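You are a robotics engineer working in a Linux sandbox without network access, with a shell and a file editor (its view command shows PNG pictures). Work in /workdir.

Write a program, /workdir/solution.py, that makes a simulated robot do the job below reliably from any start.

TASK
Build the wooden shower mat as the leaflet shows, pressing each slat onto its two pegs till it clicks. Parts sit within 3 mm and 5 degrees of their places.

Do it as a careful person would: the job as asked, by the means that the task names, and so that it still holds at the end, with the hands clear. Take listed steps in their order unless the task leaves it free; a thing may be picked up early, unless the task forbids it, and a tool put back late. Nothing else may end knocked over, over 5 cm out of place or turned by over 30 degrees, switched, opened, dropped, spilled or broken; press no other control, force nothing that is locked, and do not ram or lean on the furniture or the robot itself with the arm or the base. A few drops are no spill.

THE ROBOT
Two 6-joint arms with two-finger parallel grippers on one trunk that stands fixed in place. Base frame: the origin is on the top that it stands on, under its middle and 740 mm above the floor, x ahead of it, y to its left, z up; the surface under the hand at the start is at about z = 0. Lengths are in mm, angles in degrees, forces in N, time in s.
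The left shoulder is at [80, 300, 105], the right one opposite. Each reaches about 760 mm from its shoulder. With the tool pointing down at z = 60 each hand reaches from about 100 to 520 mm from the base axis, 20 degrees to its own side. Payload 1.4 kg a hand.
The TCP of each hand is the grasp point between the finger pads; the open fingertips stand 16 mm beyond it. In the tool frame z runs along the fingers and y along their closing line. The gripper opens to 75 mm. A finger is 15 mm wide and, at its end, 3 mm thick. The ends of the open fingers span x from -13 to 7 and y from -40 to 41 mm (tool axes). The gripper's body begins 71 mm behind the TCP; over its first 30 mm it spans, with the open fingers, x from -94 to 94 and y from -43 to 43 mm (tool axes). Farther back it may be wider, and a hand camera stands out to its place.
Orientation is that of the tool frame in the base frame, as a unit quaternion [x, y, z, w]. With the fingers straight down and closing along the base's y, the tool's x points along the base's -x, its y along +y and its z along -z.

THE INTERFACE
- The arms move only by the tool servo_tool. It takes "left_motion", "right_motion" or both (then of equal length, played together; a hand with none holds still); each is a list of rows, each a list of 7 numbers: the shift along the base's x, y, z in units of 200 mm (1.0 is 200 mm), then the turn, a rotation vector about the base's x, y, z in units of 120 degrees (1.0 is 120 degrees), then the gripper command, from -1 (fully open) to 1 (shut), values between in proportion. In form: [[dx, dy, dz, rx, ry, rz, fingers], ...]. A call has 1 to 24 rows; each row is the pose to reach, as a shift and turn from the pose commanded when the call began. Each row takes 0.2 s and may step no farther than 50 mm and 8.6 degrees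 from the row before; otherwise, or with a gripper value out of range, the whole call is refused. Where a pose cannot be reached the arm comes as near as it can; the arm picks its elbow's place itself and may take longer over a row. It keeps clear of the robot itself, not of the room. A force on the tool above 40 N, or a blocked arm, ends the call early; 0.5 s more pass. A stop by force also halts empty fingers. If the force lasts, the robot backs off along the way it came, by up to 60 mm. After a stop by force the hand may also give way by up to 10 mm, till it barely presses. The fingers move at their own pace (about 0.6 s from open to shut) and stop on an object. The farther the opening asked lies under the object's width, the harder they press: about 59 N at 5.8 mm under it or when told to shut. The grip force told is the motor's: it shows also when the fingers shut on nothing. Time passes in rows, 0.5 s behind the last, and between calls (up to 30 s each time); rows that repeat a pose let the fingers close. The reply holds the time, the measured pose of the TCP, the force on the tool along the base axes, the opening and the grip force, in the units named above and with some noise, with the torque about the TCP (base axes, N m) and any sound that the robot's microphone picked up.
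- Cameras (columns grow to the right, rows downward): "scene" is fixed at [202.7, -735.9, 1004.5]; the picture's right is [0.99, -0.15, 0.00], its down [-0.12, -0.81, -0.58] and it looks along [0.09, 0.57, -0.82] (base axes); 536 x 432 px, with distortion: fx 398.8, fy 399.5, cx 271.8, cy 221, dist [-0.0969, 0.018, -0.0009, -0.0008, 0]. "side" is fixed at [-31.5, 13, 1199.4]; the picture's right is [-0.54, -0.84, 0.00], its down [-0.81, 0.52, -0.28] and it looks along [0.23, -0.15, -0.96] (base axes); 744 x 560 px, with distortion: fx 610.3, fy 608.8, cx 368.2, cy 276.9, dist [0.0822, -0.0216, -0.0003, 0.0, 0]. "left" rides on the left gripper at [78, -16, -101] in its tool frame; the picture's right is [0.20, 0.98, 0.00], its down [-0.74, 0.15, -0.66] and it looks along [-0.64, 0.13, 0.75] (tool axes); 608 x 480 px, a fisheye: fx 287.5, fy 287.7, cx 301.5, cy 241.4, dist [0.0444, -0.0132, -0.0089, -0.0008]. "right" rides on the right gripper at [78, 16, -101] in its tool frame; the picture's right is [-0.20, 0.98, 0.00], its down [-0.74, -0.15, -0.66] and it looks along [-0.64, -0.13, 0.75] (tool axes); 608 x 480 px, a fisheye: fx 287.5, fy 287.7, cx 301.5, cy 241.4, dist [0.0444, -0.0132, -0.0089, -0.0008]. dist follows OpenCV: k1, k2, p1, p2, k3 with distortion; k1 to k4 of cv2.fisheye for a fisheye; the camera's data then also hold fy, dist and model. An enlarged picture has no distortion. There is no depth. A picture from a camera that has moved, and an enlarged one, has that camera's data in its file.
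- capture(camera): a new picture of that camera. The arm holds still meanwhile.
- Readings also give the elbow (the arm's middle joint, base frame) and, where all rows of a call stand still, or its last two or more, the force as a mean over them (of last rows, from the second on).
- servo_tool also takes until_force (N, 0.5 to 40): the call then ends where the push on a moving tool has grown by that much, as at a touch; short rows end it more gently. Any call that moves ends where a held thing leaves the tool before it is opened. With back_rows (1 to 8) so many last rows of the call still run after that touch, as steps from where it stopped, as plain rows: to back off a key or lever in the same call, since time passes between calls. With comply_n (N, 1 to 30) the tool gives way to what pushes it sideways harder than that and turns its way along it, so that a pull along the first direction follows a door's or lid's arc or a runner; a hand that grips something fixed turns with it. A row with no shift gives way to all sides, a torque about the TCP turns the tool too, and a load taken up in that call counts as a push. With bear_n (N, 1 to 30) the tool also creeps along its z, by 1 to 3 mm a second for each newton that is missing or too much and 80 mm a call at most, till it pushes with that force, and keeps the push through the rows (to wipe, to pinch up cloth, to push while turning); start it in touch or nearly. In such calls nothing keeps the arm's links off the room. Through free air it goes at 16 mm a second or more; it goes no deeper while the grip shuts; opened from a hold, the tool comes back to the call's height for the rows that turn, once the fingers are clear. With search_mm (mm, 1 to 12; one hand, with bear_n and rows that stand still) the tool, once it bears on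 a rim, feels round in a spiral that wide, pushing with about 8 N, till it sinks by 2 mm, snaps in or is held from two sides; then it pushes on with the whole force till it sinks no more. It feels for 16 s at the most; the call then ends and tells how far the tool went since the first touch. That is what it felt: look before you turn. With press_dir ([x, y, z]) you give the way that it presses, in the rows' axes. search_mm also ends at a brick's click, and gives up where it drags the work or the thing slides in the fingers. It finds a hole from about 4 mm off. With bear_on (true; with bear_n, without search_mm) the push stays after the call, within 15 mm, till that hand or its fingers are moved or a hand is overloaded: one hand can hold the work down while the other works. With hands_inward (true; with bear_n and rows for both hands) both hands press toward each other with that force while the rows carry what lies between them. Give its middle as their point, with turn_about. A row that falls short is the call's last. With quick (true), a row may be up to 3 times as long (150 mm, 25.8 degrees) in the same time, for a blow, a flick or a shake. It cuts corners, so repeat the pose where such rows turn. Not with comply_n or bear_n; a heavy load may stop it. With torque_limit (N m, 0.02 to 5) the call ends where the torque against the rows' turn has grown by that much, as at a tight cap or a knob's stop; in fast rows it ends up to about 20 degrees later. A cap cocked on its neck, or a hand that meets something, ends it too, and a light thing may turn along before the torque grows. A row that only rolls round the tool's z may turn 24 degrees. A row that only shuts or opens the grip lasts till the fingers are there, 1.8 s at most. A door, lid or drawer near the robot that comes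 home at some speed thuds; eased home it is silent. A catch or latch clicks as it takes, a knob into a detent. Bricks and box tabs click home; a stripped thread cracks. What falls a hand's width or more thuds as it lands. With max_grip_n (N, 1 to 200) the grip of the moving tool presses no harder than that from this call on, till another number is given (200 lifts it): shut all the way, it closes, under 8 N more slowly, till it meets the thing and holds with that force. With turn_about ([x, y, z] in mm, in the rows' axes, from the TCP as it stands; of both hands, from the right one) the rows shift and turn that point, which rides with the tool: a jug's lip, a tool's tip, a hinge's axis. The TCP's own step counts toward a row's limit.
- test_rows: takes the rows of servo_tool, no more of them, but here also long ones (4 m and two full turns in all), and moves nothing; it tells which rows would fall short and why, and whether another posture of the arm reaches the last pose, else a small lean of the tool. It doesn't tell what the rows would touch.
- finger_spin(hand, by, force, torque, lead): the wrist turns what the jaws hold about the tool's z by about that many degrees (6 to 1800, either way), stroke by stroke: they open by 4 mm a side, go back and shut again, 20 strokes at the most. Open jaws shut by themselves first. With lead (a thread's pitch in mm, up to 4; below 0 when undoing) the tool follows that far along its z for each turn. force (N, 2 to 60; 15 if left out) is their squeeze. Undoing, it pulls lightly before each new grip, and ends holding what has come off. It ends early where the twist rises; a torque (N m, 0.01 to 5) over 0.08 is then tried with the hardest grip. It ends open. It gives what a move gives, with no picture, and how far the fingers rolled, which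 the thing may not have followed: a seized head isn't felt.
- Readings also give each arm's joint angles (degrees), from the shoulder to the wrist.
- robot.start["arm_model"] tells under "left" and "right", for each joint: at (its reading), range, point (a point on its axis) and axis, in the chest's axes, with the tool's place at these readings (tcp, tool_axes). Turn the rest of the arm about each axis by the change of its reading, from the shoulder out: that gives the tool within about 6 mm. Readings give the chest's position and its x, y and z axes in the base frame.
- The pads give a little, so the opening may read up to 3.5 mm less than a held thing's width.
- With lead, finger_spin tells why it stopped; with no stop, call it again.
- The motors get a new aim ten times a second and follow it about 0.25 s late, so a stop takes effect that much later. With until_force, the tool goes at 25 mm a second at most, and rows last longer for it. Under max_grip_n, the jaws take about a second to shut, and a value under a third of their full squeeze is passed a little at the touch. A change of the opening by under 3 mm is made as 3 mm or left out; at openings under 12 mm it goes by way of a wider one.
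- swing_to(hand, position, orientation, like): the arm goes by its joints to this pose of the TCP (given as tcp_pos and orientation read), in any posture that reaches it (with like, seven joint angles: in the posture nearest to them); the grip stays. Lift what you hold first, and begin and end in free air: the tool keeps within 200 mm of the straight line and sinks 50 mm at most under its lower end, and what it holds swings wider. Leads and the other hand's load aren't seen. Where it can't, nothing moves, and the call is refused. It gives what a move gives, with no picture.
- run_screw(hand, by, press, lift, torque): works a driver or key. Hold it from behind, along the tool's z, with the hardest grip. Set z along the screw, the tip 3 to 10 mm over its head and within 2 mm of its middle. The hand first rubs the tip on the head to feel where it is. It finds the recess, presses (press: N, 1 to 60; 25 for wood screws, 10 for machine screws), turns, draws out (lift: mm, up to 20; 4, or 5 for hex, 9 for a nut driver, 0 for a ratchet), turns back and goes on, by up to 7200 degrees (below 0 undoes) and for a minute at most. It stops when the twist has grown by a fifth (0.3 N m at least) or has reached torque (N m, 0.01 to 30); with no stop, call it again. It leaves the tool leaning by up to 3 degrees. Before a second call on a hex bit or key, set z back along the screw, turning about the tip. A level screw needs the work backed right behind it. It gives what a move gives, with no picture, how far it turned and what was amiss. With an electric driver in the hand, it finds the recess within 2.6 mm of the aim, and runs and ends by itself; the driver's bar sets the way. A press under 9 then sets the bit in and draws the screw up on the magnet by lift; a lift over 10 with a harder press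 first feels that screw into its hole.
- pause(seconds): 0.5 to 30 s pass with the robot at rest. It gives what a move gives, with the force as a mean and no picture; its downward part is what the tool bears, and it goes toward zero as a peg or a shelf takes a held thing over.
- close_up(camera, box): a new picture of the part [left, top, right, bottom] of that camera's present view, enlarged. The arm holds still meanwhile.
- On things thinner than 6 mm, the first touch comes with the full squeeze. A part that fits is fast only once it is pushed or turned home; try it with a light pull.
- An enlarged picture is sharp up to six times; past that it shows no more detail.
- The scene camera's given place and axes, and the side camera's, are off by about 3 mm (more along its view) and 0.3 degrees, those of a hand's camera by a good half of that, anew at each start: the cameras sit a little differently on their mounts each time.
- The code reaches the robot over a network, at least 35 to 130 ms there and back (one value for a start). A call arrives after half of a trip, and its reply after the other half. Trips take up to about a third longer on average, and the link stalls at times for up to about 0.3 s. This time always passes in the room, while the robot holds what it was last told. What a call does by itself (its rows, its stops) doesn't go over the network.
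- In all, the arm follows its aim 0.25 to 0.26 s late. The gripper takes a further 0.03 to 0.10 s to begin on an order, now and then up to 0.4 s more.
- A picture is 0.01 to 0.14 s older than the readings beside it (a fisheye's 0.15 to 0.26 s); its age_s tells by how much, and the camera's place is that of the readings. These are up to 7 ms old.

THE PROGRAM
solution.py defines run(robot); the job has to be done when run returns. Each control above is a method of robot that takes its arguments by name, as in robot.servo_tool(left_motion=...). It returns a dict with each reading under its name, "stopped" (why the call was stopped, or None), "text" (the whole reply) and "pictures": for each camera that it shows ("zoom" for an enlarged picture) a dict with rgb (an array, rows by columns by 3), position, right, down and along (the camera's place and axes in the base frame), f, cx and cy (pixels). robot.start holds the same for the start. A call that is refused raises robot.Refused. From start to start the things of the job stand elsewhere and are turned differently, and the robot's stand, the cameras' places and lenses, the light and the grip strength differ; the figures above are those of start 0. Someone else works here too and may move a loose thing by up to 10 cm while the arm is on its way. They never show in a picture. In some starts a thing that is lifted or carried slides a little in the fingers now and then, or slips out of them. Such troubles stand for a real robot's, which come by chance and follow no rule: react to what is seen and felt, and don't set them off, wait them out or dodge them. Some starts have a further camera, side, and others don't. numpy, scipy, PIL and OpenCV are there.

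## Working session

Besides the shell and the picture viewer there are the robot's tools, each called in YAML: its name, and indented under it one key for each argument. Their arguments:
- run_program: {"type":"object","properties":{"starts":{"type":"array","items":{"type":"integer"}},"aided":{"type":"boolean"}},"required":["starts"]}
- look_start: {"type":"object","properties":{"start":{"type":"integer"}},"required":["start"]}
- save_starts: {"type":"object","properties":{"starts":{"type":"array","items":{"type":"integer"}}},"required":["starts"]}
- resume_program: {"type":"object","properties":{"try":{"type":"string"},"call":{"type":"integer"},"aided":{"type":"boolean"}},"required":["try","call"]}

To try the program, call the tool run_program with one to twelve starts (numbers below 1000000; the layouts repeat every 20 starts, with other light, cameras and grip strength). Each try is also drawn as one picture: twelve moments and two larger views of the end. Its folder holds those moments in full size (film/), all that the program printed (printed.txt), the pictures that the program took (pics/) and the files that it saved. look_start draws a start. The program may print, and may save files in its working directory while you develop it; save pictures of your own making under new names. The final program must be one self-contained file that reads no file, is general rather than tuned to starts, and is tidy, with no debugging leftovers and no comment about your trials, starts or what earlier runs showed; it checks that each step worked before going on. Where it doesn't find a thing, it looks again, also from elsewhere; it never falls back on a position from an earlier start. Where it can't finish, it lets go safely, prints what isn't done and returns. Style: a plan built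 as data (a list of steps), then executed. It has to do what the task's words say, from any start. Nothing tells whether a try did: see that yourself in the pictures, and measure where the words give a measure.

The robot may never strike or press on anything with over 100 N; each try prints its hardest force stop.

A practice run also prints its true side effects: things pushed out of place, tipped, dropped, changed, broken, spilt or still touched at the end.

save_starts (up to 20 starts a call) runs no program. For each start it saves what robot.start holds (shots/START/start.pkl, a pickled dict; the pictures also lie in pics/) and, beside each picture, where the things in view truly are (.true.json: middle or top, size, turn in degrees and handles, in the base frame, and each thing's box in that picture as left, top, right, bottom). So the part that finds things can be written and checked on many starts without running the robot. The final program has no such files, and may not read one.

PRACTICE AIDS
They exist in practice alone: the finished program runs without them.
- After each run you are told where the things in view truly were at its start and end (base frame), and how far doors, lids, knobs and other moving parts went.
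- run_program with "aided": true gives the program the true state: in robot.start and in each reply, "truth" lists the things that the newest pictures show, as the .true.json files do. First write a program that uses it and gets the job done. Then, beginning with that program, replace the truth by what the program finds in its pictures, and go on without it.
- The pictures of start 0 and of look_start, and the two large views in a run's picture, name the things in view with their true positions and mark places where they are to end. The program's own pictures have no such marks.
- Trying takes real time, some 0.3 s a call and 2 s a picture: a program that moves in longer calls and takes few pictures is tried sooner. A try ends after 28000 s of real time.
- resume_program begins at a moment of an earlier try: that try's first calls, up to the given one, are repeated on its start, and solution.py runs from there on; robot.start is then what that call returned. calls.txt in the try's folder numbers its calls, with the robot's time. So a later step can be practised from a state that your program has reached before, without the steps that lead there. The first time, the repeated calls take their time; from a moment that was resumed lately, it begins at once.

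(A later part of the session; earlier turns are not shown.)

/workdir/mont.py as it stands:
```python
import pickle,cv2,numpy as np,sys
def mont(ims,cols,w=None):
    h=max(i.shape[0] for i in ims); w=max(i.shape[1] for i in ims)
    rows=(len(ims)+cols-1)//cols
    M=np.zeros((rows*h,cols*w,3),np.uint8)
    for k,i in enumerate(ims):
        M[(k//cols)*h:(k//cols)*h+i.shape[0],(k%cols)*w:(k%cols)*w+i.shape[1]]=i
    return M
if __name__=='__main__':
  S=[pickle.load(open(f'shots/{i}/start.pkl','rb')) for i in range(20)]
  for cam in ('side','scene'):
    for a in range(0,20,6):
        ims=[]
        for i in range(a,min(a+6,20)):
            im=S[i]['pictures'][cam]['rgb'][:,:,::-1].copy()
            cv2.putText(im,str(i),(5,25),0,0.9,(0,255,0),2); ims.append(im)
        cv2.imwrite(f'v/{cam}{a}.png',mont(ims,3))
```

```bash
cd /workdir
cat > t5.py <<'E'
from dev import *
L=pickle.load(open('runs/006_start0/log.pkl','rb'))
ims=[]
for i,(n,k,r) in enumerate(L):
    if n=='servo_tool':
        ex={a:b for a,b in r.items() if not a.startswith(('left_','right_','chest')) and a not in('text','pictures','clock') and 'allow' not in a and b}
        if ex or i>38: print(i,len(k['left_motion']),r['left_tcp_pos'],r['left_ft_force'],r['left_finger_gap'],ex)
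    else: ims.append((i,list(r['pictures'].values())[0]['rgb'][:,:,::-1]))
print([i for i,_ in ims])
cv2.imwrite('v/a.png',mont([ims[i][1] for i in (2,4,5,10,13,15)],3))
E
python3 t5.py
```

```text
0 7 [366.5, 75.1, 109.4] [1.7, 0.0, 0.8] 75.0 {'truth': [{'name': 'cream slat', 'centre': [252.0, 167.0, 20.0], 'size': [140.0, 40.0, 16.0], 'yaw': -14.0, 'tilt': 0, 'foot_top_z': [12.0, 28.0]}, {'name': 'cream slat', 'centre': [290.0, -336.0, 20.0], 'size': [140.0, 40.0, 16.0], 'yaw': 0.0, 'tilt': 0, 'foot_top_z': [12.0, 28.0]}, {'name': 'cream slat', 'centre': [460.0, 378.0, 20.0], 'size': [140.0, 40.0, 16.0], 'yaw': 31.0, 'tilt': 0, 'foot_top_z': [12.0, 28.0]}, {'name': 'cream slat', 'centre': [453.0, -260.0, 20.0], 'size': [140.0, 40.0, 16.0], 'yaw': 0.0, 'tilt': 0, 'foot_top_z': [12.0, 28.0]}, {'name': 'orange slat', 'centre': [248.0, 352.0, 20.0], 'size': [140.0, 40.0, 16.0], 'yaw': -131.0, 'tilt': 0, 'foot_top_z': [12.0, 28.0]}, {'name': 'orange slat', 'centre': [220.0, -240.0, 20.0], 'size': [140.0, 40.0, 16.0], 'yaw': 171.0, 'tilt': 0, 'foot_top_z': [12.0, 28.0]}, {'name': 'orange slat', 'centre': [498.0, 277.0, 20.0], 'size': [140.0, 40.0, 16.0], 'yaw': -178.0, 'tilt': 0, 'foot_top_z': [12.0, 28.0]}, {'name': 'orange slat', 'centre': [519.0, -506.0, 14.0], 'size': [140.0, 40.0, 16.0], 'yaw': 30.0, 'tilt': 19, 'foot_top_z': [0.0, 28.0]}, {'name': 'brown slat', 'centre': [290.0, 246.0, 20.0], 'size': [140.0, 40.0, 16.0], 'yaw': 0.0, 'tilt': 0, 'foot_top_z': [12.0, 28.0]}, {'name': 'brown slat', 'centre': [213.0, -481.0, 18.0], 'size': [140.0, 40.0, 16.0], 'yaw': 173.0, 'tilt': 36, 'foot_top_z': [0.0, 36.0]}, {'name': 'brown slat', 'centre': [453.0, 170.0, 20.0], 'size': [140.0, 40.0, 16.0], 'yaw': 0.0, 'tilt': 0, 'foot_top_z': [12.0, 28.0]}, {'name': 'brown slat', 'centre':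 [429.0, -370.0, 20.0], 'size': [140.0, 40.0, 16.0], 'yaw': -105.0, 'tilt': 0, 'foot_top_z': [12.0, 28.0]}, {'name': 'drainage grid', 'centre': [370.0, -45.0, 20.0], 'size': [304.0, 304.0, 16.0], 'yaw': -90.0, 'tilt': 0, 'foot_top_z': [12.0, 28.0]}, {'name': 'shower mat kit board', 'centre': [370.0, -45.0, 10.0], 'size': [860.0, 330.0, 20.0], 'yaw': -90.0, 'tilt': 0, 'foot_top_z': [0.0, 20.0]}, {'name': 'leaflet', 'centre': [642.0, -65.0, 133.0], 'size': [420.0, 193.0, 265.0], 'yaw': -90.0, 'tilt': 0, 'foot_top_z': [0.0, 265.0]}]}
2 5 [242.5, 160.4, 76.9] [4.0, -0.9, 1.5] 75.0 {'truth': [{'name': 'cream slat', 'centre': [252.0, 167.0, 20.0], 'size': [140.0, 40.0, 16.0], 'yaw': -14.0, 'tilt': 0, 'foot_top_z': [12.0, 28.0]}, {'name': 'cream slat', 'centre': [290.0, -336.0, 20.0], 'size': [140.0, 40.0, 16.0], 'yaw': 0.0, 'tilt': 0, 'foot_top_z': [12.0, 28.0]}, {'name': 'cream slat', 'centre': [460.0, 378.0, 20.0], 'size': [140.0, 40.0, 16.0], 'yaw': 31.0, 'tilt': 0, 'foot_top_z': [12.0, 28.0]}, {'name': 'cream slat', 'centre': [453.0, -260.0, 20.0], 'size': [140.0, 40.0, 16.0], 'yaw': 0.0, 'tilt': 0, 'foot_top_z': [12.0, 28.0]}, {'name': 'orange slat', 'centre': [248.0, 352.0, 20.0], 'size': [140.0, 40.0, 16.0], 'yaw': -131.0, 'tilt': 0, 'foot_top_z': [12.0, 28.0]}, {'name': 'orange slat', 'centre': [220.0, -240.0, 20.0], 'size': [140.0, 40.0, 16.0], 'yaw': 171.0, 'tilt': 0, 'foot_top_z': [12.0, 28.0]}, {'name': 'orange slat', 'centre': [498.0, 277.0, 20.0], 'size': [140.0, 40.0, 16.0], 'yaw': -178.0, 'tilt': 0, 'foot_top_z': [12.0, 28.0]}, {'name': 'orange slat', 'centre': [519.0, -506.0, 14.0], 'size': [140.0, 40.0, 16.0], 'yaw': 30.0, 'tilt': 19, 'foot_top_z': [0.0, 28.0]}, {'name': 'brown slat', 'centre': [290.0, 246.0, 20.0], 'size': [140.0, 40.0, 16.0], 'yaw': 0.0, 'tilt':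 0, 'foot_top_z': [12.0, 28.0]}, {'name': 'brown slat', 'centre': [213.0, -481.0, 18.0], 'size': [140.0, 40.0, 16.0], 'yaw': 173.0, 'tilt': 36, 'foot_top_z': [0.0, 36.0]}, {'name': 'brown slat', 'centre': [453.0, 170.0, 20.0], 'size': [140.0, 40.0, 16.0], 'yaw': 0.0, 'tilt': 0, 'foot_top_z': [12.0, 28.0]}, {'name': 'brown slat', 'centre': [429.0, -370.0, 20.0], 'size': [140.0, 40.0, 16.0], 'yaw': -105.0, 'tilt': 0, 'foot_top_z': [12.0, 28.0]}, {'name': 'drainage grid', 'centre': [370.0, -45.0, 20.0], 'size': [304.0, 304.0, 16.0], 'yaw': -90.0, 'tilt': 0, 'foot_top_z': [12.0, 28.0]}, {'name': 'shower mat kit board', 'centre': [370.0, -45.0, 10.0], 'size': [860.0, 330.0, 20.0], 'yaw': -90.0, 'tilt': 0, 'foot_top_z': [0.0, 20.0]}, {'name': 'leaflet', 'centre': [642.0, -65.0, 133.0], 'size': [420.0, 193.0, 265.0], 'yaw': -90.0, 'tilt': 0, 'foot_top_z': [0.0, 265.0]}]}
3 1 [248.1, 159.8, 78.2] [4.7, -3.2, 2.0] 75.0 {'truth': [{'name': 'cream slat', 'centre': [252.0, 167.0, 20.0], 'size': [140.0, 40.0, 16.0], 'yaw': -14.0, 'tilt': 0, 'foot_top_z': [12.0, 28.0]}, {'name': 'cream slat', 'centre': [290.0, -336.0, 20.0], 'size': [140.0, 40.0, 16.0], 'yaw': 0.0, 'tilt': 0, 'foot_top_z': [12.0, 28.0]}, {'name': 'cream slat', 'centre': [460.0, 378.0, 20.0], 'size': [140.0, 40.0, 16.0], 'yaw': 31.0, 'tilt': 0, 'foot_top_z': [12.0, 28.0]}, {'name': 'cream slat', 'centre': [453.0, -260.0, 20.0], 'size': [140.0, 40.0, 16.0], 'yaw': 0.0, 'tilt': 0, 'foot_top_z': [12.0, 28.0]}, {'name': 'orange slat', 'centre': [248.0, 352.0, 20.0], 'size': [140.0, 40.0, 16.0], 'yaw': -131.0, 'tilt': 0, 'foot_top_z': [12.0, 28.0]}, {'name': 'orange slat', 'centre': [220.0, -240.0, 20.0], 'size': [140.0, 40.0, 16.0], 'yaw': 171.0, 'tilt': 0, 'foot_top_z': [12.0, 28.0]}, {'name': 'orange slat', 'centre': [498.0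, 277.0, 20.0], 'size': [140.0, 40.0, 16.0], 'yaw': -178.0, 'tilt': 0, 'foot_top_z': [12.0, 28.0]}, {'name': 'orange slat', 'centre': [519.0, -506.0, 14.0], 'size': [140.0, 40.0, 16.0], 'yaw': 30.0, 'tilt': 19, 'foot_top_z': [0.0, 28.0]}, {'name': 'brown slat', 'centre': [290.0, 246.0, 20.0], 'size': [140.0, 40.0, 16.0], 'yaw': 0.0, 'tilt': 0, 'foot_top_z': [12.0, 28.0]}, {'name': 'brown slat', 'centre': [213.0, -481.0, 18.0], 'size': [140.0, 40.0, 16.0], 'yaw': 173.0, 'tilt': 36, 'foot_top_z': [0.0, 36.0]}, {'name': 'brown slat', 'centre': [453.0, 170.0, 20.0], 'size': [140.0, 40.0, 16.0], 'yaw': 0.0, 'tilt': 0, 'foot_top_z': [12.0, 28.0]}, {'name': 'brown slat', 'centre': [429.0, -370.0, 20.0], 'size': [140.0, 40.0, 16.0], 'yaw': -105.0, 'tilt': 0, 'foot_top_z': [12.0, 28.0]}, {'name': 'drainage grid', 'centre': [370.0, -45.0, 20.0], 'size': [304.0, 304.0, 16.0], 'yaw': -90.0, 'tilt': 0, 'foot_top_z': [12.0, 28.0]}, {'name': 'shower mat kit board', 'centre': [370.0, -45.0, 10.0], 'size': [860.0, 330.0, 20.0], 'yaw': -90.0, 'tilt': 0, 'foot_top_z': [0.0, 20.0]}, {'name': 'leaflet', 'centre': [642.0, -65.0, 133.0], 'size': [420.0, 193.0, 265.0], 'yaw': -90.0, 'tilt': 0, 'foot_top_z': [0.0, 265.0]}]}
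5 1 [252.1, 155.8, 58.9] [0.8, -0.6, 3.9] 75.0 {'truth': [{'name': 'cream slat', 'centre': [252.0, 167.0, 20.0], 'size': [140.0, 40.0, 16.0], 'yaw': -14.0, 'tilt': 0, 'foot_top_z': [12.0, 28.0]}, {'name': 'cream slat', 'centre': [290.0, -336.0, 20.0], 'size': [140.0, 40.0, 16.0], 'yaw': 0.0, 'tilt': 0, 'foot_top_z': [12.0, 28.0]}, {'name': 'cream slat', 'centre': [460.0, 378.0, 20.0], 'size': [140.0, 40.0, 16.0], 'yaw': 31.0, 'tilt': 0, 'foot_top_z': [12.0, 28.0]}, {'name': 'cream slat', 'centre': [453.0, -260.0, 20.0], 'size': [140.0, 40.0, 16.0], 'yaw': 0.0, 'tilt': 0, 'foot_top_z': [12.0, 28.0]}, {'name': 'orange slat', 'centre': [248.0, 352.0, 20.0], 'size': [140.0, 40.0, 16.0], 'yaw': -131.0, 'tilt': 0, 'foot_top_z': [12.0, 28.0]}, {'name': 'orange slat', 'centre': [220.0, -240.0, 20.0], 'size': [140.0, 40.0, 16.0], 'yaw': 171.0, 'tilt': 0, 'foot_top_z': [12.0, 28.0]}, {'name': 'orange slat', 'centre': [498.0, 277.0, 20.0], 'size': [140.0, 40.0, 16.0], 'yaw': -178.0, 'tilt': 0, 'foot_top_z': [12.0, 28.0]}, {'name': 'orange slat', 'centre': [519.0, -506.0, 14.0], 'size': [140.0, 40.0, 16.0], 'yaw': 30.0, 'tilt': 19, 'foot_top_z': [0.0, 28.0]}, {'name': 'brown slat', 'centre': [290.0, 246.0, 20.0], 'size': [140.0, 40.0, 16.0], 'yaw': 0.0, 'tilt': 0, 'foot_top_z': [12.0, 28.0]}, {'name': 'brown slat', 'centre': [213.0, -481.0, 18.0], 'size': [140.0, 40.0, 16.0], 'yaw': 173.0, 'tilt': 36, 'foot_top_z': [0.0, 36.0]}, {'name': 'brown slat', 'centre': [453.0, 170.0, 20.0], 'size': [140.0, 40.0, 16.0], 'yaw': 0.0, 'tilt': 0, 'foot_top_z': [12.0, 28.0]}, {'name': 'brown slat', 'centre': [429.0, -370.0, 20.0], 'size': [140.0, 40.0, 16.0], 'yaw': -105.0, 'tilt': 0, 'foot_top_z': [12.0, 28.0]}, {'name': 'drainage grid', 'centre': [370.0, -45.0, 20.0], 'size': [304.0, 304.0, 16.0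], 'yaw': -90.0, 'tilt': 0, 'foot_top_z': [12.0, 28.0]}, {'name': 'shower mat kit board', 'centre': [370.0, -45.0, 10.0], 'size': [860.0, 330.0, 20.0], 'yaw': -90.0, 'tilt': 0, 'foot_top_z': [0.0, 20.0]}, {'name': 'leaflet', 'centre': [642.0, -65.0, 133.0], 'size': [420.0, 193.0, 265.0], 'yaw': -90.0, 'tilt': 0, 'foot_top_z': [0.0, 265.0]}]}
6 1 [253.4, 156.8, 51.6] [-1.7, -1.8, 3.8] 75.0 {'truth': [{'name': 'cream slat', 'centre': [252.0, 167.0, 20.0], 'size': [140.0, 40.0, 16.0], 'yaw': -14.0, 'tilt': 0, 'foot_top_z': [12.0, 28.0]}, {'name': 'cream slat', 'centre': [290.0, -336.0, 20.0], 'size': [140.0, 40.0, 16.0], 'yaw': 0.0, 'tilt': 0, 'foot_top_z': [12.0, 28.0]}, {'name': 'cream slat', 'centre': [460.0, 378.0, 20.0], 'size': [140.0, 40.0, 16.0], 'yaw': 31.0, 'tilt': 0, 'foot_top_z': [12.0, 28.0]}, {'name': 'cream slat', 'centre': [453.0, -260.0, 20.0], 'size': [140.0, 40.0, 16.0], 'yaw': 0.0, 'tilt': 0, 'foot_top_z': [12.0, 28.0]}, {'name': 'orange slat', 'centre': [248.0, 352.0, 20.0], 'size': [140.0, 40.0, 16.0], 'yaw': -131.0, 'tilt': 0, 'foot_top_z': [12.0, 28.0]}, {'name': 'orange slat', 'centre': [220.0, -240.0, 20.0], 'size': [140.0, 40.0, 16.0], 'yaw': 171.0, 'tilt': 0, 'foot_top_z': [12.0, 28.0]}, {'name': 'orange slat', 'centre': [498.0, 277.0, 20.0], 'size': [140.0, 40.0, 16.0], 'yaw': -178.0, 'tilt': 0, 'foot_top_z': [12.0, 28.0]}, {'name': 'orange slat', 'centre': [519.0, -506.0, 14.0], 'size': [140.0, 40.0, 16.0], 'yaw': 30.0, 'tilt': 19, 'foot_top_z': [0.0, 28.0]}, {'name': 'brown slat', 'centre': [290.0, 246.0, 20.0], 'size': [140.0, 40.0, 16.0], 'yaw': 0.0, 'tilt': 0, 'foot_top_z': [12.0, 28.0]}, {'name': 'brown slat', 'centre': [213.0, -481.0, 18.0], 'size': [140.0, 40.0, 16.0], 'yaw': 173.0, 'tilt': 36, 'foot_top_z': [0.0, 36.0]}, {'name': 'brown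 slat', 'centre': [453.0, 170.0, 20.0], 'size': [140.0, 40.0, 16.0], 'yaw': 0.0, 'tilt': 0, 'foot_top_z': [12.0, 28.0]}, {'name': 'brown slat', 'centre': [429.0, -370.0, 20.0], 'size': [140.0, 40.0, 16.0], 'yaw': -105.0, 'tilt': 0, 'foot_top_z': [12.0, 28.0]}, {'name': 'drainage grid', 'centre': [370.0, -45.0, 20.0], 'size': [304.0, 304.0, 16.0], 'yaw': -90.0, 'tilt': 0, 'foot_top_z': [12.0, 28.0]}, {'name': 'shower mat kit board', 'centre': [370.0, -45.0, 10.0], 'size': [860.0, 330.0, 20.0], 'yaw': -90.0, 'tilt': 0, 'foot_top_z': [0.0, 20.0]}, {'name': 'leaflet', 'centre': [642.0, -65.0, 133.0], 'size': [420.0, 193.0, 265.0], 'yaw': -90.0, 'tilt': 0, 'foot_top_z': [0.0, 265.0]}]}
8 4 [253.1, 156.8, 50.8] [-1.8, 0.1, 2.4] 55.9 {'truth': [{'name': 'cream slat', 'centre': [252.0, 167.0, 20.0], 'size': [140.0, 40.0, 16.0], 'yaw': -14.0, 'tilt': 0, 'foot_top_z': [12.0, 28.0]}, {'name': 'cream slat', 'centre': [290.0, -336.0, 20.0], 'size': [140.0, 40.0, 16.0], 'yaw': 0.0, 'tilt': 0, 'foot_top_z': [12.0, 28.0]}, {'name': 'cream slat', 'centre': [460.0, 378.0, 20.0], 'size': [140.0, 40.0, 16.0], 'yaw': 31.0, 'tilt': 0, 'foot_top_z': [12.0, 28.0]}, {'name': 'cream slat', 'centre': [453.0, -260.0, 20.0], 'size': [140.0, 40.0, 16.0], 'yaw': 0.0, 'tilt': 0, 'foot_top_z': [12.0, 28.0]}, {'name': 'orange slat', 'centre': [248.0, 352.0, 20.0], 'size': [140.0, 40.0, 16.0], 'yaw': -131.0, 'tilt': 0, 'foot_top_z': [12.0, 28.0]}, {'name': 'orange slat', 'centre': [220.0, -240.0, 20.0], 'size': [140.0, 40.0, 16.0], 'yaw': 171.0, 'tilt': 0, 'foot_top_z': [12.0, 28.0]}, {'name': 'orange slat', 'centre': [498.0, 277.0, 20.0], 'size': [140.0, 40.0, 16.0], 'yaw': -178.0, 'tilt': 0, 'foot_top_z': [12.0, 28.0]}, {'name': 'orange slat', 'centre': [519.0, -506.0, 14.0], 'size': [140.0, 40.0, 16.0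], 'yaw': 30.0, 'tilt': 19, 'foot_top_z': [0.0, 28.0]}, {'name': 'brown slat', 'centre': [290.0, 246.0, 20.0], 'size': [140.0, 40.0, 16.0], 'yaw': 0.0, 'tilt': 0, 'foot_top_z': [12.0, 28.0]}, {'name': 'brown slat', 'centre': [213.0, -481.0, 18.0], 'size': [140.0, 40.0, 16.0], 'yaw': 173.0, 'tilt': 36, 'foot_top_z': [0.0, 36.0]}, {'name': 'brown slat', 'centre': [453.0, 170.0, 20.0], 'size': [140.0, 40.0, 16.0], 'yaw': 0.0, 'tilt': 0, 'foot_top_z': [12.0, 28.0]}, {'name': 'brown slat', 'centre': [429.0, -370.0, 20.0], 'size': [140.0, 40.0, 16.0], 'yaw': -105.0, 'tilt': 0, 'foot_top_z': [12.0, 28.0]}, {'name': 'drainage grid', 'centre': [370.0, -45.0, 20.0], 'size': [304.0, 304.0, 16.0], 'yaw': -90.0, 'tilt': 0, 'foot_top_z': [12.0, 28.0]}, {'name': 'shower mat kit board', 'centre': [370.0, -45.0, 10.0], 'size': [860.0, 330.0, 20.0], 'yaw': -90.0, 'tilt': 0, 'foot_top_z': [0.0, 20.0]}, {'name': 'leaflet', 'centre': [642.0, -65.0, 133.0], 'size': [420.0, 193.0, 265.0], 'yaw': -90.0, 'tilt': 0, 'foot_top_z': [0.0, 265.0]}]}
9 1 [243.9, 161.4, 33.1] [6.9, -2.5, 1.8] 55.9 {'truth': [{'name': 'cream slat', 'centre': [252.0, 167.0, 20.0], 'size': [140.0, 40.0, 16.0], 'yaw': -14.0, 'tilt': 0, 'foot_top_z': [12.0, 28.0]}, {'name': 'cream slat', 'centre': [290.0, -336.0, 20.0], 'size': [140.0, 40.0, 16.0], 'yaw': 0.0, 'tilt': 0, 'foot_top_z': [12.0, 28.0]}, {'name': 'cream slat', 'centre': [460.0, 378.0, 20.0], 'size': [140.0, 40.0, 16.0], 'yaw': 31.0, 'tilt': 0, 'foot_top_z': [12.0, 28.0]}, {'name': 'cream slat', 'centre': [453.0, -260.0, 20.0], 'size': [140.0, 40.0, 16.0], 'yaw': 0.0, 'tilt': 0, 'foot_top_z': [12.0, 28.0]}, {'name': 'orange slat', 'centre': [248.0, 352.0, 20.0], 'size': [140.0, 40.0, 16.0], 'yaw': -131.0, 'tilt': 0, 'foot_top_z': [12.0, 28.0]}, {'name': 'orange slat',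 'centre': [220.0, -240.0, 20.0], 'size': [140.0, 40.0, 16.0], 'yaw': 171.0, 'tilt': 0, 'foot_top_z': [12.0, 28.0]}, {'name': 'orange slat', 'centre': [498.0, 277.0, 20.0], 'size': [140.0, 40.0, 16.0], 'yaw': -178.0, 'tilt': 0, 'foot_top_z': [12.0, 28.0]}, {'name': 'orange slat', 'centre': [519.0, -506.0, 14.0], 'size': [140.0, 40.0, 16.0], 'yaw': 30.0, 'tilt': 19, 'foot_top_z': [0.0, 28.0]}, {'name': 'brown slat', 'centre': [290.0, 246.0, 20.0], 'size': [140.0, 40.0, 16.0], 'yaw': 0.0, 'tilt': 0, 'foot_top_z': [12.0, 28.0]}, {'name': 'brown slat', 'centre': [213.0, -481.0, 18.0], 'size': [140.0, 40.0, 16.0], 'yaw': 173.0, 'tilt': 36, 'foot_top_z': [0.0, 36.0]}, {'name': 'brown slat', 'centre': [453.0, 170.0, 20.0], 'size': [140.0, 40.0, 16.0], 'yaw': 0.0, 'tilt': 0, 'foot_top_z': [12.0, 28.0]}, {'name': 'brown slat', 'centre': [429.0, -370.0, 20.0], 'size': [140.0, 40.0, 16.0], 'yaw': -105.0, 'tilt': 0, 'foot_top_z': [12.0, 28.0]}, {'name': 'drainage grid', 'centre': [370.0, -45.0, 20.0], 'size': [304.0, 304.0, 16.0], 'yaw': -90.0, 'tilt': 0, 'foot_top_z': [12.0, 28.0]}, {'name': 'shower mat kit board', 'centre': [370.0, -45.0, 10.0], 'size': [860.0, 330.0, 20.0], 'yaw': -90.0, 'tilt': 0, 'foot_top_z': [0.0, 20.0]}, {'name': 'leaflet', 'centre': [642.0, -65.0, 133.0], 'size': [420.0, 193.0, 265.0], 'yaw': -90.0, 'tilt': 0, 'foot_top_z': [0.0, 265.0]}]}
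< truncated lines 8-26 >
...: [140.0, 40.0, 16.0], 'yaw': 0.0, 'tilt': 0, 'foot_top_z': [12.0, 28.0]}, {'name': 'orange slat', 'centre': [248.0, 352.0, 20.0], 'size': [140.0, 40.0, 16.0], 'yaw': -131.0, 'tilt': 0, 'foot_top_z': [12.0, 28.0]}, {'name': 'orange slat', 'centre': [220.0, -240.0, 20.0], 'size': [140.0, 40.0, 16.0], 'yaw': 171.0, 'tilt': 0, 'foot_top_z': [12.0, 28.0]}, {'name': 'orange slat', 'centre': [498.0, 277.0, 20.0], 'size': [140.0, 40.0, 16.0], 'yaw': -178.0, 'tilt': 0, 'foot_top_z': [12.0, 28.0]}, {'name': 'orange slat', 'centre': [519.0, -506.0, 14.0], 'size': [140.0, 40.0, 16.0], 'yaw': 30.0, 'tilt': 19, 'foot_top_z': [0.0, 28.0]}, {'name': 'brown slat', 'centre': [290.0, 246.0, 20.0], 'size': [140.0, 40.0, 16.0], 'yaw': 0.0, 'tilt': 0, 'foot_top_z': [12.0, 28.0]}, {'name': 'brown slat', 'centre': [213.0, -481.0, 18.0], 'size': [140.0, 40.0, 16.0], 'yaw': 173.0, 'tilt': 35, 'foot_top_z': [0.0, 36.0]}, {'name': 'brown slat', 'centre': [453.0, 170.0, 20.0], 'size': [140.0, 40.0, 16.0], 'yaw': 0.0, 'tilt': 0, 'foot_top_z': [12.0, 28.0]}, {'name': 'brown slat', 'centre': [429.0, -370.0, 20.0], 'size': [140.0, 40.0, 16.0], 'yaw': -105.0, 'tilt': 0, 'foot_top_z': [12.0, 28.0]}, {'name': 'drainage grid', 'centre': [370.0, -45.0, 20.0], 'size': [304.0, 304.0, 16.0], 'yaw': -90.0, 'tilt': 0, 'foot_top_z': [12.0, 28.0]}, {'name': 'shower mat kit board', 'centre': [370.0, -45.0, 10.0], 'size': [860.0, 330.0, 20.0], 'yaw': -90.0, 'tilt': 0, 'foot_top_z': [0.0, 20.0]}, {'name': 'leaflet', 'centre': [642.0, -65.0, 133.0], 'size': [420.0, 193.0, 265.0], 'yaw': -90.0, 'tilt': 0, 'foot_top_z': [0.0, 265.0]}]}
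36 2 [341.6, 24.5, 55.3] [-1.1, 1.6, -4.5] 39.1 {'truth': [{'name': 'cream slat', 'centre': [343.0, 33.0, 37.0], 'size': [140.0, 40.0, 16.0], 'yaw': -90.0, 'tilt': 0, 'foot_top_z': [29.0, 45.0]}, {'name': 'cream slat', 'centre': [290.0, -336.0, 20.0], 'size': [140.0, 40.0, 16.0], 'yaw': 0.0, 'tilt': 0, 'foot_top_z': [12.0, 28.0]}, {'name': 'cream slat', 'centre': [460.0, 378.0, 20.0], 'size': [140.0, 40.0, 16.0], 'yaw': 31.0, 'tilt': 0, 'foot_top_z': [12.0, 28.0]}, {'name': 'cream slat', 'centre': [453.0, -260.0, 20.0], 'size': [140.0, 40.0, 16.0], 'yaw': 0.0, 'tilt': 0, 'foot_top_z': [12.0, 28.0]}, {'name': 'orange slat', 'centre': [248.0, 352.0, 20.0], 'size': [140.0, 40.0, 16.0], 'yaw': -131.0, 'tilt': 0, 'foot_top_z': [12.0, 28.0]}, {'name': 'orange slat', 'centre': [220.0, -240.0, 20.0], 'size': [140.0, 40.0, 16.0], 'yaw': 171.0, 'tilt': 0, 'foot_top_z': [12.0, 28.0]}, {'name': 'orange slat', 'centre': [498.0, 277.0, 20.0], 'size': [140.0, 40.0, 16.0], 'yaw': -178.0, 'tilt': 0, 'foot_top_z': [12.0, 28.0]}, {'name': 'orange slat', 'centre': [519.0, -506.0, 14.0], 'size': [140.0, 40.0, 16.0], 'yaw': 30.0, 'tilt': 19, 'foot_top_z': [0.0, 28.0]}, {'name': 'brown slat', 'centre': [290.0, 246.0, 20.0], 'size': [140.0, 40.0, 16.0], 'yaw': 0.0, 'tilt': 0, 'foot_top_z': [12.0, 28.0]}, {'name': 'brown slat', 'centre': [213.0, -481.0, 18.0], 'size': [140.0, 40.0, 16.0], 'yaw': 173.0, 'tilt': 35, 'foot_top_z': [0.0, 36.0]}, {'name': 'brown slat', 'centre': [453.0, 170.0, 20.0], 'size': [140.0, 40.0, 16.0], 'yaw': 0.0, 'tilt': 0, 'foot_top_z': [12.0, 28.0]}, {'name': 'brown slat', 'centre': [429.0, -370.0, 20.0], 'size': [140.0, 40.0, 16.0], 'yaw': -105.0, 'tilt': 0, 'foot_top_z': [12.0, 28.0]}, {'name': 'drainage grid', 'centre': [370.0, -45.0, 20.0], 'size': [304.0, 304.0, 16.0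], 'yaw': -90.0, 'tilt': 0, 'foot_top_z': [12.0, 28.0]}, {'name': 'shower mat kit board', 'centre': [370.0, -45.0, 10.0], 'size': [860.0, 330.0, 20.0], 'yaw': -90.0, 'tilt': 0, 'foot_top_z': [0.0, 20.0]}, {'name': 'leaflet', 'centre': [642.0, -65.0, 133.0], 'size': [420.0, 193.0, 265.0], 'yaw': -90.0, 'tilt': 0, 'foot_top_z': [0.0, 265.0]}]}
38 10 [348.6, 17.9, 53.9] [6.3, -5.5, 6.3] 39.1 {'truth': [{'name': 'cream slat', 'centre': [350.0, 26.0, 36.0], 'size': [140.0, 40.0, 16.0], 'yaw': -90.0, 'tilt': 2, 'foot_top_z': [28.0, 45.0]}, {'name': 'cream slat', 'centre': [290.0, -336.0, 20.0], 'size': [140.0, 40.0, 16.0], 'yaw': 0.0, 'tilt': 0, 'foot_top_z': [12.0, 28.0]}, {'name': 'cream slat', 'centre': [460.0, 378.0, 20.0], 'size': [140.0, 40.0, 16.0], 'yaw': 31.0, 'tilt': 0, 'foot_top_z': [12.0, 28.0]}, {'name': 'cream slat', 'centre': [453.0, -260.0, 20.0], 'size': [140.0, 40.0, 16.0], 'yaw': 0.0, 'tilt': 0, 'foot_top_z': [12.0, 28.0]}, {'name': 'orange slat', 'centre': [248.0, 352.0, 20.0], 'size': [140.0, 40.0, 16.0], 'yaw': -131.0, 'tilt': 0, 'foot_top_z': [12.0, 28.0]}, {'name': 'orange slat', 'centre': [220.0, -240.0, 20.0], 'size': [140.0, 40.0, 16.0], 'yaw': 171.0, 'tilt': 0, 'foot_top_z': [12.0, 28.0]}, {'name': 'orange slat', 'centre': [498.0, 277.0, 20.0], 'size': [140.0, 40.0, 16.0], 'yaw': -178.0, 'tilt': 0, 'foot_top_z': [12.0, 28.0]}, {'name': 'orange slat', 'centre': [519.0, -506.0, 14.0], 'size': [140.0, 40.0, 16.0], 'yaw': 30.0, 'tilt': 19, 'foot_top_z': [0.0, 28.0]}, {'name': 'brown slat', 'centre': [290.0, 246.0, 20.0], 'size': [140.0, 40.0, 16.0], 'yaw': 0.0, 'tilt': 0, 'foot_top_z': [12.0, 28.0]}, {'name': 'brown slat', 'centre': [213.0, -481.0, 18.0], 'size': [140.0, 40.0, 16.0], 'yaw': 173.0, 'tilt': 35, 'foot_top_z': [0.0, 36.0]}, {'name': 'brown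 slat', 'centre': [453.0, 170.0, 20.0], 'size': [140.0, 40.0, 16.0], 'yaw': 0.0, 'tilt': 0, 'foot_top_z': [12.0, 28.0]}, {'name': 'brown slat', 'centre': [429.0, -370.0, 20.0], 'size': [140.0, 40.0, 16.0], 'yaw': -105.0, 'tilt': 0, 'foot_top_z': [12.0, 28.0]}, {'name': 'drainage grid', 'centre': [370.0, -45.0, 20.0], 'size': [304.0, 304.0, 16.0], 'yaw': -90.0, 'tilt': 0, 'foot_top_z': [12.0, 28.0]}, {'name': 'shower mat kit board', 'centre': [370.0, -45.0, 10.0], 'size': [860.0, 330.0, 20.0], 'yaw': -90.0, 'tilt': 0, 'foot_top_z': [0.0, 20.0]}, {'name': 'leaflet', 'centre': [642.0, -65.0, 133.0], 'size': [420.0, 193.0, 265.0], 'yaw': -90.0, 'tilt': 0, 'foot_top_z': [0.0, 265.0]}]}
40 10 [348.2, 17.9, 53.0] [3.3, -3.8, 13.6] 39.1 {'truth': [{'name': 'cream slat', 'centre': [350.0, 26.0, 36.0], 'size': [140.0, 40.0, 16.0], 'yaw': -90.0, 'tilt': 3, 'foot_top_z': [28.0, 45.0]}, {'name': 'cream slat', 'centre': [290.0, -336.0, 20.0], 'size': [140.0, 40.0, 16.0], 'yaw': 0.0, 'tilt': 0, 'foot_top_z': [12.0, 28.0]}, {'name': 'cream slat', 'centre': [460.0, 378.0, 20.0], 'size': [140.0, 40.0, 16.0], 'yaw': 31.0, 'tilt': 0, 'foot_top_z': [12.0, 28.0]}, {'name': 'cream slat', 'centre': [453.0, -260.0, 20.0], 'size': [140.0, 40.0, 16.0], 'yaw': 0.0, 'tilt': 0, 'foot_top_z': [12.0, 28.0]}, {'name': 'orange slat', 'centre': [248.0, 352.0, 20.0], 'size': [140.0, 40.0, 16.0], 'yaw': -131.0, 'tilt': 0, 'foot_top_z': [12.0, 28.0]}, {'name': 'orange slat', 'centre': [220.0, -240.0, 20.0], 'size': [140.0, 40.0, 16.0], 'yaw': 171.0, 'tilt': 0, 'foot_top_z': [12.0, 28.0]}, {'name': 'orange slat', 'centre': [498.0, 277.0, 20.0], 'size': [140.0, 40.0, 16.0], 'yaw': -178.0, 'tilt': 0, 'foot_top_z': [12.0, 28.0]}, {'name': 'orange slat', 'centre': [519.0, -506.0, 14.0], 'size': [140.0, 40.0, 16.0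], 'yaw': 30.0, 'tilt': 19, 'foot_top_z': [0.0, 28.0]}, {'name': 'brown slat', 'centre': [290.0, 246.0, 20.0], 'size': [140.0, 40.0, 16.0], 'yaw': 0.0, 'tilt': 0, 'foot_top_z': [12.0, 28.0]}, {'name': 'brown slat', 'centre': [213.0, -481.0, 18.0], 'size': [140.0, 40.0, 16.0], 'yaw': 173.0, 'tilt': 35, 'foot_top_z': [0.0, 36.0]}, {'name': 'brown slat', 'centre': [453.0, 170.0, 20.0], 'size': [140.0, 40.0, 16.0], 'yaw': 0.0, 'tilt': 0, 'foot_top_z': [12.0, 28.0]}, {'name': 'brown slat', 'centre': [429.0, -370.0, 20.0], 'size': [140.0, 40.0, 16.0], 'yaw': -105.0, 'tilt': 0, 'foot_top_z': [12.0, 28.0]}, {'name': 'drainage grid', 'centre': [370.0, -45.0, 20.0], 'size': [304.0, 304.0, 16.0], 'yaw': -90.0, 'tilt': 0, 'foot_top_z': [12.0, 28.0]}, {'name': 'shower mat kit board', 'centre': [370.0, -45.0, 10.0], 'size': [860.0, 330.0, 20.0], 'yaw': -90.0, 'tilt': 0, 'foot_top_z': [0.0, 20.0]}, {'name': 'leaflet', 'centre': [642.0, -65.0, 133.0], 'size': [420.0, 193.0, 265.0], 'yaw': -90.0, 'tilt': 0, 'foot_top_z': [0.0, 265.0]}]}
42 10 [347.8, 17.7, 51.2] [-1.4, 1.6, 25.2] 39.1 {'truth': [{'name': 'cream slat', 'centre': [350.0, 26.0, 37.0], 'size': [140.0, 40.0, 16.0], 'yaw': -90.0, 'tilt': 4, 'foot_top_z': [27.0, 46.0]}, {'name': 'cream slat', 'centre': [290.0, -336.0, 20.0], 'size': [140.0, 40.0, 16.0], 'yaw': 0.0, 'tilt': 0, 'foot_top_z': [12.0, 28.0]}, {'name': 'cream slat', 'centre': [460.0, 378.0, 20.0], 'size': [140.0, 40.0, 16.0], 'yaw': 31.0, 'tilt': 0, 'foot_top_z': [12.0, 28.0]}, {'name': 'cream slat', 'centre': [453.0, -260.0, 20.0], 'size': [140.0, 40.0, 16.0], 'yaw': 0.0, 'tilt': 0, 'foot_top_z': [12.0, 28.0]}, {'name': 'orange slat', 'centre': [248.0, 352.0, 20.0], 'size': [140.0, 40.0, 16.0], 'yaw': -131.0, 'tilt': 0, 'foot_top_z': [12.0, 28.0]}, {'name': 'orange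 slat', 'centre': [220.0, -240.0, 20.0], 'size': [140.0, 40.0, 16.0], 'yaw': 171.0, 'tilt': 0, 'foot_top_z': [12.0, 28.0]}, {'name': 'orange slat', 'centre': [498.0, 277.0, 20.0], 'size': [140.0, 40.0, 16.0], 'yaw': -178.0, 'tilt': 0, 'foot_top_z': [12.0, 28.0]}, {'name': 'orange slat', 'centre': [519.0, -506.0, 14.0], 'size': [140.0, 40.0, 16.0], 'yaw': 30.0, 'tilt': 19, 'foot_top_z': [0.0, 28.0]}, {'name': 'brown slat', 'centre': [290.0, 246.0, 20.0], 'size': [140.0, 40.0, 16.0], 'yaw': 0.0, 'tilt': 0, 'foot_top_z': [12.0, 28.0]}, {'name': 'brown slat', 'centre': [213.0, -481.0, 18.0], 'size': [140.0, 40.0, 16.0], 'yaw': 173.0, 'tilt': 35, 'foot_top_z': [0.0, 36.0]}, {'name': 'brown slat', 'centre': [453.0, 170.0, 20.0], 'size': [140.0, 40.0, 16.0], 'yaw': 0.0, 'tilt': 0, 'foot_top_z': [12.0, 28.0]}, {'name': 'brown slat', 'centre': [429.0, -370.0, 20.0], 'size': [140.0, 40.0, 16.0], 'yaw': -105.0, 'tilt': 0, 'foot_top_z': [12.0, 28.0]}, {'name': 'drainage grid', 'centre': [370.0, -45.0, 20.0], 'size': [304.0, 304.0, 16.0], 'yaw': -90.0, 'tilt': 0, 'foot_top_z': [12.0, 28.0]}, {'name': 'shower mat kit board', 'centre': [370.0, -45.0, 10.0], 'size': [860.0, 330.0, 20.0], 'yaw': -90.0, 'tilt': 0, 'foot_top_z': [0.0, 20.0]}, {'name': 'leaflet', 'centre': [642.0, -65.0, 133.0], 'size': [420.0, 193.0, 265.0], 'yaw': -90.0, 'tilt': 0, 'foot_top_z': [0.0, 265.0]}]}
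44 4 [350.5, 14.5, 36.3] [0.2, -0.9, 3.1] 46.2 {'stopped': 'stopped in row 1 (left hand): the force on the tool passed its limit at 64 N (the readings are from after the stop); the commanded pose is now the measured one', 'stops so far': '1, the hardest at 64 N', 'stopped in row 1 (left hand)': 'the force on the tool passed its limit at 64 N (the readings are from after the stop); the commanded pose is now the measured one', 'truth': [{'name': 'cream slat', 'centre': [354.0, 26.0, 34.0], 'size': [140.0, 40.0, 16.0], 'yaw': -90.0, 'tilt': 21, 'foot_top_z': [19.0, 49.0]}, {'name': 'cream slat', 'centre': [290.0, -336.0, 20.0], 'size': [140.0, 40.0, 16.0], 'yaw': 0.0, 'tilt': 0, 'foot_top_z': [12.0, 28.0]}, {'name': 'cream slat', 'centre': [460.0, 378.0, 20.0], 'size': [140.0, 40.0, 16.0], 'yaw': 31.0, 'tilt': 0, 'foot_top_z': [12.0, 28.0]}, {'name': 'cream slat', 'centre': [453.0, -260.0, 20.0], 'size': [140.0, 40.0, 16.0], 'yaw': 0.0, 'tilt': 0, 'foot_top_z': [12.0, 28.0]}, {'name': 'orange slat', 'centre': [248.0, 352.0, 20.0], 'size': [140.0, 40.0, 16.0], 'yaw': -131.0, 'tilt': 0, 'foot_top_z': [12.0, 28.0]}, {'name': 'orange slat', 'centre': [220.0, -240.0, 20.0], 'size': [140.0, 40.0, 16.0], 'yaw': 171.0, 'tilt': 0, 'foot_top_z': [12.0, 28.0]}, {'name': 'orange slat', 'centre': [498.0, 277.0, 20.0], 'size': [140.0, 40.0, 16.0], 'yaw': -178.0, 'tilt': 0, 'foot_top_z': [12.0, 28.0]}, {'name': 'orange slat', 'centre': [519.0, -506.0, 14.0], 'size': [140.0, 40.0, 16.0], 'yaw': 30.0, 'tilt': 19, 'foot_top_z': [0.0, 28.0]}, {'name': 'brown slat', 'centre': [290.0, 246.0, 20.0], 'size': [140.0, 40.0, 16.0], 'yaw': 0.0, 'tilt': 0, 'foot_top_z': [12.0, 28.0]}, {'name': 'brown slat', 'centre': [213.0, -481.0, 18.0], 'size': [140.0, 40.0, 16.0], 'yaw': 174.0, 'tilt': 35, 'foot_top_z':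 [0.0, 36.0]}, {'name': 'brown slat', 'centre': [453.0, 170.0, 20.0], 'size': [140.0, 40.0, 16.0], 'yaw': 0.0, 'tilt': 0, 'foot_top_z': [12.0, 28.0]}, {'name': 'brown slat', 'centre': [429.0, -370.0, 20.0], 'size': [140.0, 40.0, 16.0], 'yaw': -105.0, 'tilt': 0, 'foot_top_z': [12.0, 28.0]}, {'name': 'drainage grid', 'centre': [370.0, -45.0, 20.0], 'size': [304.0, 304.0, 16.0], 'yaw': -90.0, 'tilt': 0, 'foot_top_z': [12.0, 28.0]}, {'name': 'shower mat kit board', 'centre': [370.0, -45.0, 10.0], 'size': [860.0, 330.0, 20.0], 'yaw': -90.0, 'tilt': 0, 'foot_top_z': [0.0, 20.0]}, {'name': 'leaflet', 'centre': [642.0, -65.0, 133.0], 'size': [420.0, 193.0, 265.0], 'yaw': -90.0, 'tilt': 0, 'foot_top_z': [0.0, 265.0]}]}
46 2 [352.7, 12.4, 61.5] [0.2, -0.5, -3.6] 46.2 {'stops so far': '1, the hardest at 64 N', 'truth': [{'name': 'cream slat', 'centre': [356.0, 25.0, 33.0], 'size': [140.0, 40.0, 16.0], 'yaw': -90.0, 'tilt': 19, 'foot_top_z': [19.0, 47.0]}, {'name': 'cream slat', 'centre': [290.0, -336.0, 20.0], 'size': [140.0, 40.0, 16.0], 'yaw': 0.0, 'tilt': 0, 'foot_top_z': [12.0, 28.0]}, {'name': 'cream slat', 'centre': [460.0, 378.0, 20.0], 'size': [140.0, 40.0, 16.0], 'yaw': 31.0, 'tilt': 0, 'foot_top_z': [12.0, 28.0]}, {'name': 'cream slat', 'centre': [453.0, -260.0, 20.0], 'size': [140.0, 40.0, 16.0], 'yaw': 0.0, 'tilt': 0, 'foot_top_z': [12.0, 28.0]}, {'name': 'orange slat', 'centre': [248.0, 352.0, 20.0], 'size': [140.0, 40.0, 16.0], 'yaw': -131.0, 'tilt': 0, 'foot_top_z': [12.0, 28.0]}, {'name': 'orange slat', 'centre': [220.0, -240.0, 20.0], 'size': [140.0, 40.0, 16.0], 'yaw': 171.0, 'tilt': 0, 'foot_top_z': [12.0, 28.0]}, {'name': 'orange slat', 'centre': [498.0, 277.0, 20.0], 'size': [140.0, 40.0, 16.0], 'yaw': -178.0, 'tilt': 0, 'foot_top_z': [12.0, 28.0]}, {'name': 'orange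 slat', 'centre': [519.0, -506.0, 14.0], 'size': [140.0, 40.0, 16.0], 'yaw': 30.0, 'tilt': 19, 'foot_top_z': [0.0, 28.0]}, {'name': 'brown slat', 'centre': [290.0, 246.0, 20.0], 'size': [140.0, 40.0, 16.0], 'yaw': 0.0, 'tilt': 0, 'foot_top_z': [12.0, 28.0]}, {'name': 'brown slat', 'centre': [213.0, -481.0, 18.0], 'size': [140.0, 40.0, 16.0], 'yaw': 174.0, 'tilt': 35, 'foot_top_z': [0.0, 36.0]}, {'name': 'brown slat', 'centre': [453.0, 170.0, 20.0], 'size': [140.0, 40.0, 16.0], 'yaw': 0.0, 'tilt': 0, 'foot_top_z': [12.0, 28.0]}, {'name': 'brown slat', 'centre': [429.0, -370.0, 20.0], 'size': [140.0, 40.0, 16.0], 'yaw': -105.0, 'tilt': 0, 'foot_top_z': [12.0, 28.0]}, {'name': 'drainage grid', 'centre': [370.0, -45.0, 20.0], 'size': [304.0, 304.0, 16.0], 'yaw': -90.0, 'tilt': 0, 'foot_top_z': [12.0, 28.0]}, {'name': 'shower mat kit board', 'centre': [370.0, -45.0, 10.0], 'size': [860.0, 330.0, 20.0], 'yaw': -90.0, 'tilt': 0, 'foot_top_z': [0.0, 20.0]}, {'name': 'leaflet', 'centre': [642.0, -65.0, 133.0], 'size': [420.0, 193.0, 265.0], 'yaw': -90.0, 'tilt': 0, 'foot_top_z': [0.0, 265.0]}]}
[1, 4, 7, 12, 15, 18, 21, 25, 29, 33, 37, 39, 41, 43, 45, 47]
```

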